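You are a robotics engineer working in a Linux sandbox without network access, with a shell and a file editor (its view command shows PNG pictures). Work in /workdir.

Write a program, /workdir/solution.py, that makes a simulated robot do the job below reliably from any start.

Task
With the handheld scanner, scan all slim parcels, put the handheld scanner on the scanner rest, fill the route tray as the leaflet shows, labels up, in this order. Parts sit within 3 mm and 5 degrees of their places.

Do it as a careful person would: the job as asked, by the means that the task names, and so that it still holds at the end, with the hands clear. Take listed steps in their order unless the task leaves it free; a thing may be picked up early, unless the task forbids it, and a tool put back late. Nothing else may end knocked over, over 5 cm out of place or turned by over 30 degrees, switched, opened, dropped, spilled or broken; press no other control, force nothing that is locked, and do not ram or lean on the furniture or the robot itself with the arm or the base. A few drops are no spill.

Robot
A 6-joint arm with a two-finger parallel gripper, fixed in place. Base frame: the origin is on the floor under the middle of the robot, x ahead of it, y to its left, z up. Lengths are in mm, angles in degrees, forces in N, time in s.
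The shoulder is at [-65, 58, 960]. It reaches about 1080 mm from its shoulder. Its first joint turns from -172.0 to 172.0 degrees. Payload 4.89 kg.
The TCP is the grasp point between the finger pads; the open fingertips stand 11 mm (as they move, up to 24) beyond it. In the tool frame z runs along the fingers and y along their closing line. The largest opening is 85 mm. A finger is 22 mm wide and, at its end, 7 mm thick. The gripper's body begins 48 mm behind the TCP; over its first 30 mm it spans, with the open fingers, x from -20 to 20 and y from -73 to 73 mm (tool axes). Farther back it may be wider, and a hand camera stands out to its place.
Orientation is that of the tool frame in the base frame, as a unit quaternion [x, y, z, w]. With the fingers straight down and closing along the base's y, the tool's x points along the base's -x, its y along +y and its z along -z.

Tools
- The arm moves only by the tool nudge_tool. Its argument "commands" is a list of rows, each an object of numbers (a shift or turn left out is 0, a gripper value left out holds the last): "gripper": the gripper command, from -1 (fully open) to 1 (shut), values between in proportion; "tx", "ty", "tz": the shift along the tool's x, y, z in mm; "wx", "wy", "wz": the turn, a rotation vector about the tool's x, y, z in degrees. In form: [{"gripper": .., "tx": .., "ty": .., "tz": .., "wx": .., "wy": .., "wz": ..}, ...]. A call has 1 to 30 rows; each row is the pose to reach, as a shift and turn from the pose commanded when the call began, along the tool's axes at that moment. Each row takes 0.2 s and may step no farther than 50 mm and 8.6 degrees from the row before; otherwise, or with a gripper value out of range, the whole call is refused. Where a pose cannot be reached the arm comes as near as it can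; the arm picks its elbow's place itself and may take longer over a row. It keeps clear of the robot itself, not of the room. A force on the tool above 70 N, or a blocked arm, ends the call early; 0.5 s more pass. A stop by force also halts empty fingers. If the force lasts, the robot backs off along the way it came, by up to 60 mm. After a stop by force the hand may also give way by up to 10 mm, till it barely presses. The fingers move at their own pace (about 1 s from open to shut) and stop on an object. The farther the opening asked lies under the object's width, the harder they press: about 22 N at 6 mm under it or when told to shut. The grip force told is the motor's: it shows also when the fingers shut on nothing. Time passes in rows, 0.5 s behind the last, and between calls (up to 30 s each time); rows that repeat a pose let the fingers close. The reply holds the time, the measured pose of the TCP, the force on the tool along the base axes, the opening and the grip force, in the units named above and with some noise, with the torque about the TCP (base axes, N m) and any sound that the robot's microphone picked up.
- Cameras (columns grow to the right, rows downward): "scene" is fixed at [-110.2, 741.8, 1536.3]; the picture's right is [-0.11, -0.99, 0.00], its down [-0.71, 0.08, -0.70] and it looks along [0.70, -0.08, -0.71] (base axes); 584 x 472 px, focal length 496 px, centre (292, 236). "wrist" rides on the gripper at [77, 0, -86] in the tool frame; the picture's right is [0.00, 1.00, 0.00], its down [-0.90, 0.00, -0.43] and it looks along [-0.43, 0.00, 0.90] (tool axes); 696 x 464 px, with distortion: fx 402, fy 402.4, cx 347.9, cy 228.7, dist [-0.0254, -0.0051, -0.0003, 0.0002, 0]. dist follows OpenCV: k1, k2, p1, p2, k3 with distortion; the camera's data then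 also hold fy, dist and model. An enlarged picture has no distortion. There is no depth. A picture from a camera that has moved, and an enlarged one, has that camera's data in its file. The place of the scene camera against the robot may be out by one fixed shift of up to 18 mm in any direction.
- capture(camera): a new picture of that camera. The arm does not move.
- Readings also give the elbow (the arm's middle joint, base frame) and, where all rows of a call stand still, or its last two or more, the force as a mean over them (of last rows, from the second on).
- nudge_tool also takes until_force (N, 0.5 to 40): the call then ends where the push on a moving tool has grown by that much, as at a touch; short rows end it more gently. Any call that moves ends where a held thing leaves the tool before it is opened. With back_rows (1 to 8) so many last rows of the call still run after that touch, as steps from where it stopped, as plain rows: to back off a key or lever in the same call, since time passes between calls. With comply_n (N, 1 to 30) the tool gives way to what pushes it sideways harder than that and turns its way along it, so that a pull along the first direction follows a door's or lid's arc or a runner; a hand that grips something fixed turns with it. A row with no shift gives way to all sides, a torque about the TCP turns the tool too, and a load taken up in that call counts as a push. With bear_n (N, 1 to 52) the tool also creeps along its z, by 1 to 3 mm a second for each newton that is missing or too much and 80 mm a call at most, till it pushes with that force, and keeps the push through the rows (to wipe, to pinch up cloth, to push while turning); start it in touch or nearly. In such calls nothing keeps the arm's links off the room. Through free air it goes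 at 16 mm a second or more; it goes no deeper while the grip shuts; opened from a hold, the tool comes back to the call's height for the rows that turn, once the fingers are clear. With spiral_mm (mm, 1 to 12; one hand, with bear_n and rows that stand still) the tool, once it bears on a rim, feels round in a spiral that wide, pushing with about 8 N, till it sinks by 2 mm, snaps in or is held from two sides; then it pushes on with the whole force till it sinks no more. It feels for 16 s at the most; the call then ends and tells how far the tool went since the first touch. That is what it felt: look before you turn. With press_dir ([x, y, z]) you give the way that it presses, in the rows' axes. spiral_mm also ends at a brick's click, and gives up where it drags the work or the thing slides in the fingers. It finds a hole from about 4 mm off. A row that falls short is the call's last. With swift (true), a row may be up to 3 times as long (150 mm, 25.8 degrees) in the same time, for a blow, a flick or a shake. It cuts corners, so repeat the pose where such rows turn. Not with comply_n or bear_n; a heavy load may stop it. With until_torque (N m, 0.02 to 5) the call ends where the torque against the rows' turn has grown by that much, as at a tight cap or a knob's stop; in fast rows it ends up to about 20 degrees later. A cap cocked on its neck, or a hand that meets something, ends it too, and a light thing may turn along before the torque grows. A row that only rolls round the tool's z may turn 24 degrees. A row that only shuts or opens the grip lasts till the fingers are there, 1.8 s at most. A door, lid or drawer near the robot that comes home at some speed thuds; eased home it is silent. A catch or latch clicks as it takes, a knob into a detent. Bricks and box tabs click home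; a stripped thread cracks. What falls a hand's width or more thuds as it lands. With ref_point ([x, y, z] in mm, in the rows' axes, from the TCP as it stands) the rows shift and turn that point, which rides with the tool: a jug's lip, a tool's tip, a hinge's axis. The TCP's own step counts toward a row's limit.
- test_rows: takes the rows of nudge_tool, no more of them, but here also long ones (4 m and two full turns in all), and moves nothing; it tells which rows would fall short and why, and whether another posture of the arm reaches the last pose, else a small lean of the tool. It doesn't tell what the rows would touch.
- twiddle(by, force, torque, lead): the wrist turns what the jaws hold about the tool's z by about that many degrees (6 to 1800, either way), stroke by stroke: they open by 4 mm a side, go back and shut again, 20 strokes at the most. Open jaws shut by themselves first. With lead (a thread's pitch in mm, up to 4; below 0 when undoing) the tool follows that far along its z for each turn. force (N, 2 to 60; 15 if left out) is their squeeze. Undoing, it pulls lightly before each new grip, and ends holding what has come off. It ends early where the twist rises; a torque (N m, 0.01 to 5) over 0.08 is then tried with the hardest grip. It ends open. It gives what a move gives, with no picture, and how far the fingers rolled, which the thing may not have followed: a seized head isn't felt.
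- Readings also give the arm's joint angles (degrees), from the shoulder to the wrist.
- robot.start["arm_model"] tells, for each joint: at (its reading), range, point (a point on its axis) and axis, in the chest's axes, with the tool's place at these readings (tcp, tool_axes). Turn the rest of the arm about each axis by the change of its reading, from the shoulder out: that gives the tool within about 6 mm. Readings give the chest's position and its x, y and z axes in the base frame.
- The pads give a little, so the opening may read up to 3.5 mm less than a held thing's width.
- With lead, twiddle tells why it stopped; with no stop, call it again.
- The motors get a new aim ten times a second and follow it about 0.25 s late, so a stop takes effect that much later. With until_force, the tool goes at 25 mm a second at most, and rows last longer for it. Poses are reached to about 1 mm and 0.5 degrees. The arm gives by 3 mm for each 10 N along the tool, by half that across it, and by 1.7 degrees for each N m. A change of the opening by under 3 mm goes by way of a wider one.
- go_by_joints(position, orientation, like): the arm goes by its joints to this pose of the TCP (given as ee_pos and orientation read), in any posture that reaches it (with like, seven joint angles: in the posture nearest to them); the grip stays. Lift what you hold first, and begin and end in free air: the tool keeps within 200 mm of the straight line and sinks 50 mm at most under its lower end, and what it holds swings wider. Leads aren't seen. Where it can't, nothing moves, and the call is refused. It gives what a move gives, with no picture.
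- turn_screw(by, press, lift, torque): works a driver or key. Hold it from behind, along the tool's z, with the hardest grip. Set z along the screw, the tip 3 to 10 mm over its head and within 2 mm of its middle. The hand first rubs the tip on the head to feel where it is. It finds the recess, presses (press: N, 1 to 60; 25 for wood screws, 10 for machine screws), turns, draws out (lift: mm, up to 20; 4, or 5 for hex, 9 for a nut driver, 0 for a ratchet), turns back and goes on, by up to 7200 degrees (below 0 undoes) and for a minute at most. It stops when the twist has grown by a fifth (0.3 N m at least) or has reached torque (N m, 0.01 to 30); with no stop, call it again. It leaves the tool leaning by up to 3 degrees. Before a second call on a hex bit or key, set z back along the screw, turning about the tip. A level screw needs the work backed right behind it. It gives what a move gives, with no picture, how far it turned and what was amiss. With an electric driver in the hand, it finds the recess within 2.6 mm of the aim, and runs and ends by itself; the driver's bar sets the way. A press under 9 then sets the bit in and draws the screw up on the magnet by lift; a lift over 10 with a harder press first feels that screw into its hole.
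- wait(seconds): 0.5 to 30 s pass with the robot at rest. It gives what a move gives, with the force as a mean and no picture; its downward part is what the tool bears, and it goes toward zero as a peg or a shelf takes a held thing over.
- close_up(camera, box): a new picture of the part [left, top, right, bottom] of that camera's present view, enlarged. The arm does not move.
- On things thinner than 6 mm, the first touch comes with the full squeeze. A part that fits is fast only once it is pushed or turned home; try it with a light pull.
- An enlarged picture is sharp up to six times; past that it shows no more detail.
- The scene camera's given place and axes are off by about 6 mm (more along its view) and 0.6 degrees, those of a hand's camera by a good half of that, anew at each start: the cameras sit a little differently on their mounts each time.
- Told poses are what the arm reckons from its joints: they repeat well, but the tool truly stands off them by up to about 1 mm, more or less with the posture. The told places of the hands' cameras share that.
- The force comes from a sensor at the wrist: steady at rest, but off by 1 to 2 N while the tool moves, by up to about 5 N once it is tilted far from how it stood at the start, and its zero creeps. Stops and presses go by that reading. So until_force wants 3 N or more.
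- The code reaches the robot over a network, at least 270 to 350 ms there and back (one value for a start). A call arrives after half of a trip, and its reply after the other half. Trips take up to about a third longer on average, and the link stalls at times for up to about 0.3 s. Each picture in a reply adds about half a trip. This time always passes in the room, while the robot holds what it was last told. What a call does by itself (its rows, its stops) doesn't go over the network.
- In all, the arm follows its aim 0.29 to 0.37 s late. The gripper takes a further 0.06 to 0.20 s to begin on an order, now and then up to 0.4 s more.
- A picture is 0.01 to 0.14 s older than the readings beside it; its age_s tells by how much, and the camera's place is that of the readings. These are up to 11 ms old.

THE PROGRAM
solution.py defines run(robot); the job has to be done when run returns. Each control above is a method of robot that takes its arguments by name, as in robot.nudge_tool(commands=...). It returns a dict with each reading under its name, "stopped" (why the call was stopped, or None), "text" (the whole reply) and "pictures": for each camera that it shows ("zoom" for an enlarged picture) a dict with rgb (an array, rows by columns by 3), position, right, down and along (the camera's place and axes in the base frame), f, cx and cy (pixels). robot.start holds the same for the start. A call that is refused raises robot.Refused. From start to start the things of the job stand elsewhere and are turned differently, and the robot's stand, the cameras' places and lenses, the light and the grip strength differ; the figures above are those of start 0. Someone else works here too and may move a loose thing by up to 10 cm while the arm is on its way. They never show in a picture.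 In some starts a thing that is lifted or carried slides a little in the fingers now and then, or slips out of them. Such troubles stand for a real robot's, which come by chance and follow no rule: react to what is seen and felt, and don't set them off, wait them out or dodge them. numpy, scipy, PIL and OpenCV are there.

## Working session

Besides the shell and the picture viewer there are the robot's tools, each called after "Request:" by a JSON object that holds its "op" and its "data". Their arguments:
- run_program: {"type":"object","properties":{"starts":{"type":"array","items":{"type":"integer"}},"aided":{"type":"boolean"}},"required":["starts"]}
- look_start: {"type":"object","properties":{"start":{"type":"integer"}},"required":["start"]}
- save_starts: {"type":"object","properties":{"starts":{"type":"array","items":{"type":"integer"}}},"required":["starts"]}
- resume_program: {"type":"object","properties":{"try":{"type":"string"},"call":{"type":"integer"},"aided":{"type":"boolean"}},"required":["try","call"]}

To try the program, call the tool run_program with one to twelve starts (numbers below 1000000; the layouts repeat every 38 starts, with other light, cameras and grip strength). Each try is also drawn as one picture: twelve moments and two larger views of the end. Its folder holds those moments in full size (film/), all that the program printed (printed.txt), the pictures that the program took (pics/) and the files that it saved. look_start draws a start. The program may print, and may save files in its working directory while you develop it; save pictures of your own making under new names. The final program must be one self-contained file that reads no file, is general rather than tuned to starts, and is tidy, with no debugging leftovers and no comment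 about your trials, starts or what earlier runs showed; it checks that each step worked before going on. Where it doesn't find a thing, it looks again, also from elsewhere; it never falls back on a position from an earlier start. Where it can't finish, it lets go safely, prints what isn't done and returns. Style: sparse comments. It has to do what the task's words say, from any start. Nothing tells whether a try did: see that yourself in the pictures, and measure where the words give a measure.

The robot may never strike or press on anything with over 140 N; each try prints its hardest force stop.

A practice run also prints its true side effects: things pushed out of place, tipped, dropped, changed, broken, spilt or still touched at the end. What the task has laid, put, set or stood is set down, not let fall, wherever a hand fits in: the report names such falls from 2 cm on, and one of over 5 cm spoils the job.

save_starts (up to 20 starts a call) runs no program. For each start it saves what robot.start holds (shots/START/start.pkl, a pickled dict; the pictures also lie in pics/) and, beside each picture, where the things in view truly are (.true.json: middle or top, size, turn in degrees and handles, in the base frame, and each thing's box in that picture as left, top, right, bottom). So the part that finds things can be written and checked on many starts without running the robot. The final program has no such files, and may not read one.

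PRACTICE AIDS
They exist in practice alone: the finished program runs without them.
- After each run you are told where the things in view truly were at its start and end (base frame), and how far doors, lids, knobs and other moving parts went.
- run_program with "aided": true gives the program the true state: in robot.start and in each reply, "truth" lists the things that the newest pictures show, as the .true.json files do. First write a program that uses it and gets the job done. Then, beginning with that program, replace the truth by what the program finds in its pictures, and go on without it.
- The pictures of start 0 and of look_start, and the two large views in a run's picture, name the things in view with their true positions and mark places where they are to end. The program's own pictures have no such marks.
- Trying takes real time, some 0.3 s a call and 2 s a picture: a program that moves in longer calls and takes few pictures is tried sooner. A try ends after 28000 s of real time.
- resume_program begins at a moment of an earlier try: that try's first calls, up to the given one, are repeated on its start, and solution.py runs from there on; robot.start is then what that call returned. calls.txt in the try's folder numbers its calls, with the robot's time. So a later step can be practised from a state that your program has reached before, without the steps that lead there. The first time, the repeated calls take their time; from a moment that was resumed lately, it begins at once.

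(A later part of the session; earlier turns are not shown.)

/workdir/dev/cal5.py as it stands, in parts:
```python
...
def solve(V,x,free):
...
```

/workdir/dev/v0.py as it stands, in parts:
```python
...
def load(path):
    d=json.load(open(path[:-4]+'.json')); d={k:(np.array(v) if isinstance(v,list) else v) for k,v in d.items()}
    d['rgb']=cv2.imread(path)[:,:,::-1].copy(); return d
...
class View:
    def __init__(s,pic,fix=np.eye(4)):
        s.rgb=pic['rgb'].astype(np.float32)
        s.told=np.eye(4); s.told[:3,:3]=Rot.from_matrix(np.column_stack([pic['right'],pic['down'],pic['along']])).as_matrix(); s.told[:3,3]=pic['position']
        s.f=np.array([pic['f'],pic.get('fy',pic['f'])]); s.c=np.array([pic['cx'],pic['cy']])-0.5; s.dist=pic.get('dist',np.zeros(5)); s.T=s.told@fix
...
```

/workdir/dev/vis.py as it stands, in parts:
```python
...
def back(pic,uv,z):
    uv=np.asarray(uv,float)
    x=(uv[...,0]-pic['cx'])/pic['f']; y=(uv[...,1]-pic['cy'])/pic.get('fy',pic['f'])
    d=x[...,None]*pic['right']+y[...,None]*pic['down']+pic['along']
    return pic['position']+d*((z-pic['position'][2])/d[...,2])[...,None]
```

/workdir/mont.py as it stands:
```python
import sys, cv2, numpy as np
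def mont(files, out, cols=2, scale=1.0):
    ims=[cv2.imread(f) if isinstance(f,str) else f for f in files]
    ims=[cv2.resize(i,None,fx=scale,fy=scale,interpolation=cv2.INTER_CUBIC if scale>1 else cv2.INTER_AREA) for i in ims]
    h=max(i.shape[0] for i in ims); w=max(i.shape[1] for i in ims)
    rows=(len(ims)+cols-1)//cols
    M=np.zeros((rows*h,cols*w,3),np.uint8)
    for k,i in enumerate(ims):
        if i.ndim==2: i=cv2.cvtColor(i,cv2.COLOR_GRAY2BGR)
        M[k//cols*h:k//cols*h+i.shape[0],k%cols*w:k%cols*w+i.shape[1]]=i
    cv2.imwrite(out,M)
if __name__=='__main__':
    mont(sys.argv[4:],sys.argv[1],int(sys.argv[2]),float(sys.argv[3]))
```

View /workdir/tmp/a.png

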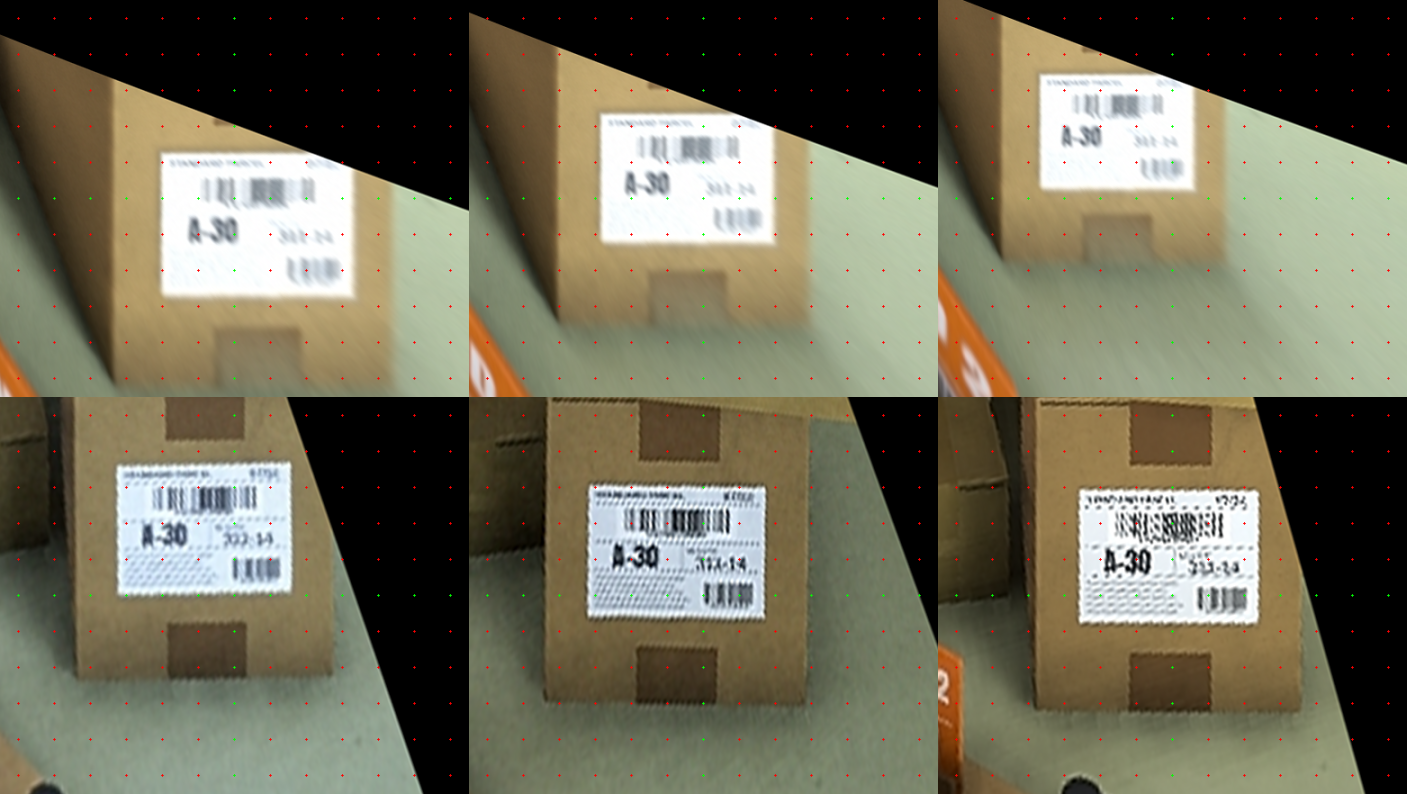

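```bash
cd /workdir; cat > dev/t.py <<'EOF'
import json, numpy as np
np.set_printoptions(precision=0,suppress=True)
for s in range(20):
    t=json.load(open(f'shots/{s}/pics/000_scene.true.json'))['things']
    sc=[x for x in t if x['name']=='handheld scanner'][0]
    red=[x for x in t if x['name']=='slim parcel' and x['size'][2]==56][0]
    off=np.array(red['centre'][:2])-[515,821]
    L=np.r_[np.array([1017,359])+off,839]; y=np.radians(sc['yaw']); X=np.array([np.cos(y),np.sin(y),0]); Y=np.array([-X[1],X[0],0])
    w=np.array(sc['centre'])+80*Y; d=L-w; n=np.array([.259,.966,0])
    print(s,sc['yaw'],'right %.0f ahead %.0f dist %.0f off %.0f inc %.0f'%(d@X,d@Y,np.linalg.norm(d),np.degrees(np.arccos(d@Y/np.linalg.norm(d))),np.degrees(np.arccos(d@n/np.linalg.norm(d)))), np.array(sc['centre'][:2])-off)
EOF
python3 dev/t.py
```

```text
0 -42.0 right 18 ahead 100 dist 104 off 15 inc 38 [883. 237.]
1 -50.0 right 15 ahead 137 dist 139 off 10 inc 42 [841. 231.]
2 -47.0 right -25 ahead 119 dist 123 off 15 inc 22 [889. 205.]
3 -47.0 right 16 ahead 117 dist 119 off 12 inc 41 [862. 237.]
4 -47.0 right 2 ahead 132 dist 134 off 8 inc 34 [860. 216.]
5 -52.0 right -42 ahead 121 dist 129 off 21 inc 19 [885. 202.]
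6 -55.0 right -72 ahead 131 dist 151 off 29 inc 13 [885. 179.]
7 -59.0 right -48 ahead 146 dist 155 off 20 inc 27 [848. 201.]
8 -54.0 right -84 ahead 141 dist 165 off 32 inc 10 [888. 161.]
9 -51.0 right 8 ahead 150 dist 152 off 8 inc 39 [833. 220.]
10 -48.0 right 2 ahead 130 dist 131 off 8 inc 35 [860. 220.]
11 -54.0 right -37 ahead 145 dist 151 off 16 inc 26 [857. 197.]
12 -46.0 right 8 ahead 120 dist 121 off 10 inc 36 [868. 226.]
13 -49.0 right 15 ahead 126 dist 128 off 11 inc 41 [852. 235.]
14 -49.0 right -56 ahead 136 dist 148 off 24 inc 14 [891. 175.]
15 -54.0 right -38 ahead 152 dist 158 off 15 inc 26 [851. 192.]
16 -49.0 right -9 ahead 132 dist 134 off 9 inc 31 [863. 213.]
17 -49.0 right 14 ahead 142 dist 144 off 9 inc 40 [840. 224.]
18 -50.0 right 7 ahead 144 dist 146 off 8 inc 38 [841. 220.]
19 -50.0 right 10 ahead 126 dist 128 off 10 inc 40 [853. 234.]
```

```bash
cd /workdir
mkdir -p src; cat > src/10_base.py <<'EOF'
"""Scan the slim parcels, put the scanner back and fill the route tray as the leaflet shows."""
from collections import namedtuple
from itertools import product

import cv2
import numpy as np
from scipy.ndimage import gaussian_filter1d
from scipy.optimize import least_squares
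from scipy.spatial.transform import Rotation

# A thing's frame lies in the middle of its top face (tray: of its floor); x to the right, y to the back.
DESK = 750.0
TRAY_FLOOR, TRAY_DEPTH = DESK + 6, 30.0
BOARD_TOP = DESK + 9
SCANNER_THICK = 19.0
REST = (90.0, -17.0, 70.0)
DIVIDER, CARD = (137.0, 4.0, 30.0), (70.0, 3.0, 75.0)
DIVIDER_RACK = [(-60.0, y) for y in (-80.0, -40.0, 0.0, 40.0)]
CARD_RACK = (-60.0, 80.0)
SLOTS = [(-72.0, 38.0), (-72.0, -38.0), (72.0, 38.0), (72.0, -38.0)]
POCKET = (0.0, 121.0)

Parcel = namedtuple("Parcel", "size cell body tape")
PARCELS = {  # in the leaflet's order
    "K-37": Parcel((122, 53, 62), (-72, -76), (60, 105, 70), (100, 70, 38)),
    "K-22": Parcel((120, 52, 52), (-72, 0), (165, 168, 168), (150, 118, 58)),
    "K-14": Parcel((124, 54, 58), (-72, 76), (140, 105, 62), (88, 60, 40)),
    "M-41": Parcel((120, 53, 60), (72, -76), (40, 42, 48), (190, 108, 26)),
    "M-18": Parcel((124, 52, 56), (72, 0), (128, 45, 42), (150, 122, 65)),
    "M-05": Parcel((121, 54, 54), (72, 76), (158, 132, 26), (82, 60, 42)),
}
PAPER, INK, BLUE, GREEN = (178, 183, 195), (45, 45, 50), (35, 62, 155), (125, 135, 105)
WOOD, SCREEN, YELLOW, BLACK = (135, 105, 62), (65, 145, 230), (195, 160, 65), (25, 27, 32)
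ORANGE, WHITE = (205, 95, 30), (190, 190, 195)


class Trouble(Exception):
    """A step did not go as it should."""


def frame(x=0.0, y=0.0, z=0.0, yaw=0.0):
    return twist([x, y, z, 0, 0, yaw])


def twist(v):
    """Shift (mm) and rotation vector (degrees) as a 4x4 pose."""
    pose = np.eye(4)
    pose[:3, :3] = Rotation.from_rotvec(v[3:], degrees=True).as_matrix()
    pose[:3, 3] = v[:3]
    return pose


def untwist(pose):
    return np.r_[pose[:3, 3], Rotation.from_matrix(pose[:3, :3]).as_rotvec(degrees=True)]


def pitch(angle):
    return twist([0, 0, 0, 0, angle, 0])


def roll(angle):
    return twist([0, 0, 0, angle, 0, 0])


def between(a, b):
    """Pose b in the frame of pose a."""
    return np.linalg.solve(a, b)


def apply(pose, points):
    return np.asarray(points, float) @ pose[:3, :3].T + pose[:3, 3]


def raised(pose, height):
    return frame(z=height) @ pose


def yaw_of(pose):
    return np.degrees(np.arctan2(pose[1, 0], pose[0, 0]))


def gap(a, b):
    """Distance and angle between two poses."""
    v = untwist(between(a, b))
    return np.linalg.norm(v[:3]), np.linalg.norm(v[3:])


def corners(xs, ys, zs):
    return np.array(list(product(xs, ys, zs)), float)


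def fingertip(opening):
    """How far the fingertips stand beyond the TCP."""
    return np.sqrt(57.15 ** 2 - (opening / 2 - 5.5) ** 2) - 32.6


EOF
cat > src/20_vision.py <<'EOF'
# ---------------------------------------------------------------- seeing

Edges = namedtuple("Edges", "points normals tangents contrast")
Fit = namedtuple("Fit", "pose share count")
FLAT, UPRIGHT, FREE = [0, 1, 5], [0, 1, 2, 5], [0, 1, 2, 3, 4, 5]


class View:
    """A picture and its camera. `mount` corrects the camera's told pose."""

    def __init__(self, picture, mount=np.eye(4)):
        self.rgb = np.asarray(picture["rgb"], np.float32)
        axes = np.column_stack([picture["right"], picture["down"], picture["along"]])
        self.told = np.eye(4)
        self.told[:3, :3] = Rotation.from_matrix(axes).as_matrix()
        self.told[:3, 3] = picture["position"]
        self.pose = self.told @ mount
        self.focal = np.array([picture["f"], picture.get("fy", picture["f"])], float)
        self.centre = np.array([picture["cx"], picture["cy"]], float) - 0.5
        self.distortion = np.asarray(picture.get("dist", np.zeros(5)), float)
        self.clear = np.zeros(self.rgb.shape[:2], np.uint8)
        self.clear[2:-2, 2:-2] = 1

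    def project(self, points, pose=None):
        pose = self.pose if pose is None else pose
        local = (points - pose[:3, 3]) @ pose[:3, :3]
        depth = np.maximum(local[..., 2], 1.0)
        x, y = local[..., 0] / depth, local[..., 1] / depth
        k1, k2, p1, p2, k3 = self.distortion
        r2 = np.minimum(x * x + y * y, 2.0)
        k = 1 + r2 * (k1 + r2 * (k2 + r2 * k3))
        bent = np.stack([x * k + 2 * p1 * x * y + p2 * (r2 + 2 * x * x),
                         y * k + 2 * p2 * x * y + p1 * (r2 + 2 * y * y)], -1)
        return np.clip(bent * self.focal + self.centre, -9999, 9999)

    def hide(self, points):
        """Marks what lies behind the convex hull of the points as not seen."""
        cv2.fillConvexPoly(self.clear, cv2.convexHull(self.project(points).round().astype(np.int32)), 0)

    def hide_hand(self, tool, opening):
        tip, half = fingertip(opening), opening / 2
        for side in (-1, 1):
            self.hide(apply(tool, corners((-13, 13), (side * (half - 1), side * (half + 10)), (tip - 40, tip + 2))))
            self.hide(apply(tool, corners((-16, 16), (side * (half + 5), side * (half + 15)), (tip - 45, tip - 8))))
            self.hide(apply(tool, corners((-21, 21), (side * (half - 1), side * (half + 32)), (-55, tip - 37))))

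    def sample(self, points, blur=0.0):
        """Colours at a 2-d array of points, and whether each is seen."""
        uv = self.project(points).astype(np.float32)
        rgb = cv2.GaussianBlur(self.rgb, (0, 0), blur) if blur > 0.4 else self.rgb
        return (cv2.remap(rgb, uv, None, cv2.INTER_CUBIC, borderMode=cv2.BORDER_REPLICATE),
                cv2.remap(self.clear, uv, None, cv2.INTER_NEAREST) > 0)

    def flat(self, pose, half_x, half_y, step):
        """The picture laid on the xy plane of a pose: columns along x, rows along y."""
        x, y = np.meshgrid(np.arange(-half_x, half_x + step / 2, step), np.arange(-half_y, half_y + step / 2, step))
        pixels = step * self.focal[0] / np.linalg.norm(pose[:3, 3] - self.pose[:3, 3])
        return self.sample(apply(pose, np.stack([x, y, 0 * x], -1)), 0.4 * pixels)


def tone(rgb):
    return np.log(np.maximum(rgb, 0) + 25.0).astype(np.float32)


def paint(patches, step):
    """Draws (x, y, width, height, colour) patches; the first one sets the size."""
    half = [int(side / 2 / step) for side in patches[0][2:4]]
    fine = [(np.arange((2 * n + 1) * 4) - (4 * n + 1.5)) * step / 4 for n in half]
    x, y = np.meshgrid(*fine)
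    canvas = np.zeros(x.shape + (3,), np.float32) + np.float32(patches[0][4])
    for cx, cy, width, height, colour in patches[1:]:
        canvas[(abs(x - cx) <= width / 2) & (abs(y - cy) <= height / 2)] = colour
    return tone(cv2.resize(canvas, None, fx=0.25, fy=0.25, interpolation=cv2.INTER_AREA))


def search(view, around, radius, patches, step, turns):
    """The best match of a flat pattern near a pose: (score, pose)."""
    pattern = paint(patches, step)
    reach = round(radius / step)
    half_y, half_x = ((n // 2 + reach) * step for n in pattern.shape[:2])
    best = (-1.0, around)
    for turn in turns:
        pose = around @ frame(yaw=turn)
        rgb, seen = view.flat(pose, half_x, half_y, step)
        if seen.sum() < pattern[..., 0].size / 3:
            continue
        image = tone(rgb)
        weight = cv2.GaussianBlur(seen.astype(np.float32), (0, 0), 4)[..., None] + 1e-3
        nearby = cv2.GaussianBlur(image * seen[..., None], (0, 0), 4) + 1e-3 * image[seen].mean(0)
        image[~seen] = (nearby / weight)[~seen]
        scores = np.nan_to_num(cv2.matchTemplate(image, pattern, cv2.TM_CCOEFF_NORMED))
        share = cv2.blur(seen.astype(np.float32), pattern.shape[1::-1])
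        rows, columns = pattern.shape[0] // 2, pattern.shape[1] // 2
        scores[share[rows:-rows, columns:-columns] < 0.55] = -1
        _, score, _, (column, row) = cv2.minMaxLoc(scores)
        if score > best[0]:
            best = (score, pose @ frame((column - reach) * step, (row - reach) * step))
    return best


def line(start, end, normal, inner, outer, spacing=3.0):
    """Sample points on an edge whose colour goes from inner to outer along the normal."""
    start, end = np.asarray(start, float), np.asarray(end, float)
    length = np.linalg.norm(end - start)
    count = max(3, int(length / spacing))
    contrast = np.subtract(inner, outer)
    return Edges(np.linspace(start, end, count), np.tile(np.asarray(normal, float), (count, 1)),
                 np.tile((end - start) / length, (count, 1)), np.tile(contrast / np.linalg.norm(contrast), (count, 1)))


def join(parts):
    return Edges(*(np.concatenate(field) for field in zip(*parts)))


def outline(x, y, width, height, inner, outer, top=0.0, bottom=None, eye=None, spacing=3.0):
    """A rectangle's edges or, with bottom and eye, a box's outline as seen from the eye."""
    parts = []
    for nx, ny in ((1, 0), (-1, 0), (0, 1), (0, -1)):
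        middle = np.array([x + nx * width / 2, y + ny * height / 2, top])
        if eye is not None and (eye - middle) @ (nx, ny, 0) > 0:
            middle[2] = bottom
        half = (height if nx else width) / 2
        along = np.array([ny, nx, 0]) * (half - min(2.5, half * 0.6))
        parts.append(line(middle - along, middle + along, (nx, ny, 0), inner, outer, spacing))
    return join(parts)


def find_edges(view, pose, edges, reach):
    """Looks for each edge point within reach (mm): (seen, found, pixels, normals in the picture)."""
    points, normals = apply(pose, edges.points), edges.normals @ pose[:3, :3].T
    pixels = view.project(points)
    along = view.project(points + edges.tangents @ pose[:3, :3].T) - pixels
    across = np.stack([along[:, 1], -along[:, 0]], 1)
    across /= np.linalg.norm(across, axis=1, keepdims=True) + 1e-9
    scale = np.abs(((view.project(points + normals) - pixels) * across).sum(1))
    step = 0.33 / np.maximum(scale, 0.05)
    count = int(np.clip(reach / np.median(step), 4, 150)) + 5
    offsets = np.arange(-count, count + 1) * step[:, None]
    rgb, seen = view.sample(points[:, None] + offsets[..., None] * normals[:, None])
    profile = np.einsum("ijk,ik->ij", rgb, edges.contrast)
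    slope = -gaussian_filter1d(profile, 2.5, axis=1, order=1) * seen
    slope, offsets = slope[:, 4:-4], offsets[:, 4:-4]
    peaks = (slope[:, 1:-1] >= slope[:, :-2]) & (slope[:, 1:-1] > slope[:, 2:])
    nearness = 1 - 0.5 * np.linspace(-1, 1, peaks.shape[1]) ** 2
    best = np.argmax(slope[:, 1:-1] * peaks * nearness, 1) + 1
    rows = np.arange(len(best))
    before, peak, after = (slope[rows, best + k] for k in (-1, 0, 1))
    shift = offsets[rows, best] + step * 0.5 * (before - after) / np.minimum(before - 2 * peak + after, -1e-6)
    seen = seen[:, count - 4:count + 5].all(1) & (scale > 0.15)
    found = seen & peaks[rows, best - 1] & (peak > 0.8)
    return seen, found, view.project(points + shift[:, None] * normals), across


def fit(view, pose, model, free=FLAT, reaches=(6.0, 3.0, 1.5)):
    """Moves a pose until the edges of model(eye) lie on the picture's."""
    for reach in reaches:
        edges = model(between(pose, view.pose)[:3, 3])
        seen, found, pixels, across = find_edges(view, pose, edges, reach)
        if found.sum() < 12:
            return Fit(pose, 0.0, 0)

        def moved(values, start=pose):
            v = np.zeros(6)
            v[free] = values
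            return start @ twist(v)

        def misses(values):
            shown = view.project(apply(moved(values), edges.points[found]))
            return np.r_[((shown - pixels[found]) * across[found]).sum(1), 0.03 * values]

        result = least_squares(misses, np.zeros(len(free)), loss="cauchy", f_scale=reach / 4, x_scale=1.0)
        pose = moved(result.x)
    per_mm = view.focal[0] / np.linalg.norm(pose[:3, 3] - view.pose[:3, 3])
    count = int((np.abs(result.fun[:found.sum()]) < max(0.8, 0.4 * per_mm)).sum())
    return Fit(pose, count / seen.sum(), count)


CELLS = [parcel.cell for parcel in PARCELS.values()]
TRAY_PATTERN = ([(0, 0, 330, 280, GREEN), (0, 0, 296, 236, BLUE), (0, 121, 78, 12, BLUE)]
                + [(x, y, 70, 30, (130, 135, 145)) for x, y in CELLS])
STAND_PATTERN = [(0, 0, 310, 250, GREEN), (0, 0, 270, 210, WOOD)]
SCANNER_PATTERN = [(0, 0, 76, 156, BLACK), (0, 1.5, 60, 103, SCREEN), (0, 35, 54, 8, (160, 190, 235)),
                   (0, -60, 24, 11, YELLOW)]
PRINT = [(0, 11, 38, 9, (110, 112, 120)), (-14, -2.5, 17, 9, (95, 97, 105)), (21, -16, 18, 8, (115, 117, 125))]


def parcel_pattern(parcel):
    length, width, _ = parcel.size
    return [(0, 0, length - 2, width - 1, parcel.body), (0, 0, length, 26, parcel.tape),
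            (0, 0, 66, 49, PAPER), (0, 0, 56, 40, (150, 154, 165))]


def floor_labels(cells):
    return [outline(x, y, 70.3, 30.4, PAPER, BLUE) for x, y in cells]


def tray_model(free_cells=CELLS):
    return lambda eye: join(floor_labels(free_cells)
                            + [outline(0, 0, 292, 232, BLUE, GREEN, TRAY_DEPTH - 0.5, -6, eye, 5)])


def stand_model(eye):
    return outline(0, 0, 270, 210, (1, 0, 0), (0, 0.8, 0.2), 0, -9, eye)


def scanner_model(eye):
    return join([outline(0, 1.5, 60, 103, SCREEN, BLACK), outline(0, -60, 24, 11, YELLOW, BLACK, 1)])


def parcel_model(parcel):
    length = parcel.size[0] / 2
    parts = []
    for side in (-1, 1):
        parts += [line((side * 33, -11, 0), (side * 33, 11, 0), (side, 0, 0), PAPER, parcel.tape, 1.5),
                  line((-30, side * 24.5, 0), (30, side * 24.5, 0), (0, side, 0), PAPER, parcel.body)]
        for end in (-1, 1):
            parts += [line((end * 36, side * 13, 0), (end * (length - 3), side * 13, 0), (0, side, 0),
                           parcel.tape, parcel.body, 2),
                      line((end * 33, side * 15, 0), (end * 33, side * 22, 0), (end, 0, 0), PAPER, parcel.body, 1.5)]
    edges = join(parts)
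    return lambda eye: edges


EOF
cat > dev/ld.py <<'EOF'
import json, glob, pickle, sys, time
sys.path.insert(0,'/workdir')
from mont import mont
for _f in sorted(glob.glob('/workdir/src/*.py')): exec(open(_f).read())
np.set_printoptions(precision=2,suppress=True,linewidth=200)
def load(path):
    d=json.load(open(path[:-4]+'.json')); d={k:(np.array(v) if isinstance(v,list) else v) for k,v in d.items()}
    d['rgb']=cv2.imread(path)[:,:,::-1].copy(); return d
def xyz(T): return np.r_[T[:3,3],yaw_of(T)]
def tool_of(v):
    C=np.eye(4); C[:3,:3]=np.array([[0,1,0],[-.9024,0,-.4309],[-.4309,0,.9024]]).T; C[:3,3]=76.7,0,-86.4
    return v.told@np.linalg.inv(C)
def bgr(im,gain=1): return np.clip(im*gain,0,255).astype(np.uint8)[:,:,::-1].copy()
def overlay(v,items,s=1):
    im=bgr(v.rgb); im[v.clear==0]//=2
    im=cv2.resize(im,None,fx=s,fy=s,interpolation=cv2.INTER_CUBIC)
    for T,model in items:
        for u in (v.project(apply(T,model(between(T,v.pose)[:3,3]).points))+.5)*s-.5:
            cv2.circle(im,(int(round(u[0])),int(round(u[1]))),1 if s>1 else 0,(0,0,255),-1)
    return im
def truths(s): return json.load(open(f'/workdir/shots/{s}/pics/000_scene.true.json'))['things']
EOF
cat > dev/t.py <<'EOF'
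exec(open('dev/ld.py').read())
for s in range(20):
    v=View(load(f'shots/{s}/pics/000_scene.png')); t=truths(s); t0=time.time()
    red=[x for x in t if x['name']=='slim parcel' and x['size'][2]==56][0]
    c=np.array(red['centre'][:2])-[515,821]+[626,578.5]
    sc,T=search(v,frame(550,400,765,0),700,TRAY_PATTERN,8,range(-180,180,6)); t1=time.time()
    out=f'{s} tray {sc:.2f} {xyz(T)[[0,1,3]]-[*c,-49]} {t1-t0:.1f}s'
    h=[x for x in t if x['name']=='handheld scanner'][0]
    sc,S=search(v,T@frame(400,0,64),250,SCANNER_PATTERN,4,range(-180,180,8))
    out+=f' scanner {sc:.2f} {xyz(S)[[0,1,3]]-[*h["centre"][:2],h["yaw"]]} {time.time()-t1:.1f}s '
    for code,p in PARCELS.items():
        h=[x for x in t if x['name']=='slim parcel' and x['size'][2]==p.size[2]][0]
        sc,S=search(v,T@frame(-330,0,754+p.size[2]-765),250,parcel_pattern(p),4,range(-90,90,8))
        out+=f' {sc:.2f}/{np.linalg.norm(S[:2,3]-h["centre"][:2]):.0f}'
    print(out,f'{time.time()-t0:.1f}s')
EOF
python3 dev/t.py
```

```text
0 tray 0.50 [-10.04  -0.69   1.  ] 0.8s scanner 0.67 [ -1.27 -10.23  -2.  ] 0.3s  0.93/5 0.85/4 0.93/155 0.89/5 0.87/3 0.90/7 2.1s
1 tray 0.59 [-7.91 -0.54  1.  ] 0.8s scanner 0.79 [-10.22  -3.39  -2.  ] 0.3s  0.92/5 0.87/2 0.92/5 0.90/5 0.89/5 0.90/2 2.0s
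2 tray 0.65 [0.1  9.49 1.  ] 0.8s scanner 0.83 [6.14 6.55 3.  ] 0.3s  0.92/21 0.82/27 0.88/21 0.89/24 0.87/23 0.86/21 2.2s
3 tray 0.52 [-18.94   7.47   1.  ] 0.9s scanner 0.70 [-14.78   5.97   3.  ] 0.4s  0.90/5 0.80/3 0.91/159 0.91/5 0.89/3 0.90/3 2.3s
4 tray 0.69 [ 13.18 -28.2    1.  ] 0.9s scanner 0.85 [  8.13 -14.56   3.  ] 0.4s  0.88/33 0.77/35 0.90/31 0.87/37 0.86/31 0.86/34 2.2s
5 tray 0.50 [ 9.73 -5.8   1.  ] 0.9s scanner 0.76 [ 18.58 -17.77  -0.  ] 0.3s  0.92/16 0.82/10 0.91/143 0.90/12 0.88/14 0.87/15 2.3s
6 tray 0.68 [16.16 -8.34  1.  ] 0.8s scanner 0.88 [15.56 -4.7   3.  ] 0.4s  0.90/15 0.81/16 0.90/18 0.89/19 0.86/14 0.88/21 2.1s
7 tray 0.60 [-3.99 23.85  1.  ] 1.0s scanner 0.90 [-2.15 27.99 -1.  ] 0.4s  0.92/32 0.80/34 0.91/32 0.88/35 0.88/35 0.86/117 2.4s
8 tray 0.58 [ 10.71 -21.59   1.  ] 0.9s scanner 0.66 [ 18.04 -26.94   2.  ] 0.4s  0.94/25 0.84/23 0.94/130 0.89/25 0.88/24 0.91/24 2.2s
9 tray 0.58 [ 2.18 12.9   1.  ] 0.9s scanner 0.80 [ 1.57 16.12 -1.  ] 0.3s  0.93/19 0.85/20 0.91/16 0.90/18 0.89/20 0.88/15 2.2s
10 tray 0.62 [-0.43 20.64  1.  ] 0.8s scanner 0.89 [ 6.02 19.18  4.  ] 0.4s  0.90/32 0.81/38 0.89/32 0.87/35 0.87/34 0.85/35 2.1s
11 tray 0.61 [-10.6   21.38   1.  ] 0.9s scanner 0.91 [-13.05  19.24   2.  ] 0.4s  0.87/47 0.79/53 0.87/48 0.84/55 0.84/45 0.84/56 2.2s
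12 tray 0.60 [ 9.68 -2.54  1.  ] 0.8s scanner 0.93 [13.6  1.4  2. ] 0.4s  0.91/7 0.82/7 0.90/10 0.89/6 0.86/7 0.86/4 2.2s
13 tray 0.66 [-7.91 -0.54  1.  ] 0.9s scanner 0.87 [-7.92  8.07 -3.  ] 0.4s  0.91/12 0.80/11 0.89/157 0.87/12 0.86/10 0.87/11 2.2s
14 tray 0.55 [-2.52 17.24  1.  ] 0.8s scanner 0.88 [ 1.42 17.89 -3.  ] 0.4s  0.90/43 0.74/51 0.87/40 0.84/49 0.88/42 0.84/47 2.2s
15 tray 0.57 [-9.85  3.32  1.  ] 0.9s scanner 0.76 [-9.46  3.71  2.  ] 0.3s  0.94/8 0.86/10 0.94/162 0.91/8 0.89/6 0.91/11 2.2s
16 tray 0.48 [-2.63  7.69  1.  ] 0.8s scanner 0.71 [20.83 -5.82 -3.  ] 0.3s  0.92/7 0.84/12 0.93/149 0.89/10 0.86/10 0.90/6 2.2s
17 tray 0.52 [13.69 -1.73  1.  ] 0.9s scanner 0.60 [ 94.15 106.13 189.  ] 0.3s  0.93/22 0.84/21 0.92/138 0.89/19 0.88/24 0.90/16 2.3s
18 tray 0.50 [ 8.75 -7.08  1.  ] 1.0s scanner 0.66 [-112.22  -16.04  182.  ] 0.3s  0.93/17 0.83/16 0.91/141 0.89/14 0.87/20 0.88/11 2.4s
19 tray 0.53 [6.13 0.67 1.  ] 0.9s scanner 0.78 [19.89 -8.63 -2.  ] 0.3s  0.93/6 0.85/6 0.91/153 0.91/5 0.89/7 0.90/3 2.3s
```

```bash
cd /workdir; ls -la . src dev tmp | head -120
```

```text
.:
total 52
drwxr-xr-x  9 agent agent 4096 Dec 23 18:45 .
drwxr-xr-x 22 root  root  4096 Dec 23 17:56 ..
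drwxr-xr-x  2 agent agent 4096 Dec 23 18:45 dev
-rw-r--r--  1 agent agent  683 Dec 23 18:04 mont.py
drwxr-xr-x  2 agent agent 4096 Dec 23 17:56 pics
drwxr-xr-x 12 agent agent 4096 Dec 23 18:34 runs
drwxr-xr-x 22 agent agent 4096 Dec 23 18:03 shots
-rw-r--r--  1 agent agent 4419 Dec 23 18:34 solution.py
drwxr-xr-x  2 agent agent 4096 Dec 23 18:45 src
drwxr-xr-x  3 agent agent 4096 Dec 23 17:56 start0
drwxr-xr-x  2 agent agent 4096 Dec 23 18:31 tmp

dev:
total 36
drwxr-xr-x 2 agent agent 4096 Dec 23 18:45 .
drwxr-xr-x 9 agent agent 4096 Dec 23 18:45 ..
-rw-r--r-- 1 agent agent 1339 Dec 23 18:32 cal5.py
-rw-r--r-- 1 agent agent 1586 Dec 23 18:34 e1.py
-rw-r--r-- 1 agent agent 1136 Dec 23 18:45 ld.py
-rw-r--r-- 1 agent agent 2833 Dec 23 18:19 lib0.py
-rw-r--r-- 1 agent agent  984 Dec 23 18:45 t.py
-rw-r--r-- 1 agent agent 3309 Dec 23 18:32 v0.py
-rw-r--r-- 1 agent agent  845 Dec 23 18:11 vis.py

src:
total 24
drwxr-xr-x 2 agent agent  4096 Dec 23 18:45 .
drwxr-xr-x 9 agent agent  4096 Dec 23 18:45 ..
-rw-r--r-- 1 agent agent  2873 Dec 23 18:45 10_base.py
-rw-r--r-- 1 agent agent 10965 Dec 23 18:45 20_vision.py

tmp:
total 1888
drwxr-xr-x 2 agent agent    4096 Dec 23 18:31 .
drwxr-xr-x 9 agent agent    4096 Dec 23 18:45 ..
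-rw-r--r-- 1 agent agent 1108106 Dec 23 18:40 a.png
-rw-r--r-- 1 agent agent  809253 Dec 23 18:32 b.png
-rw-r--r-- 1 agent agent     256 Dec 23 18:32 x5.npy
```

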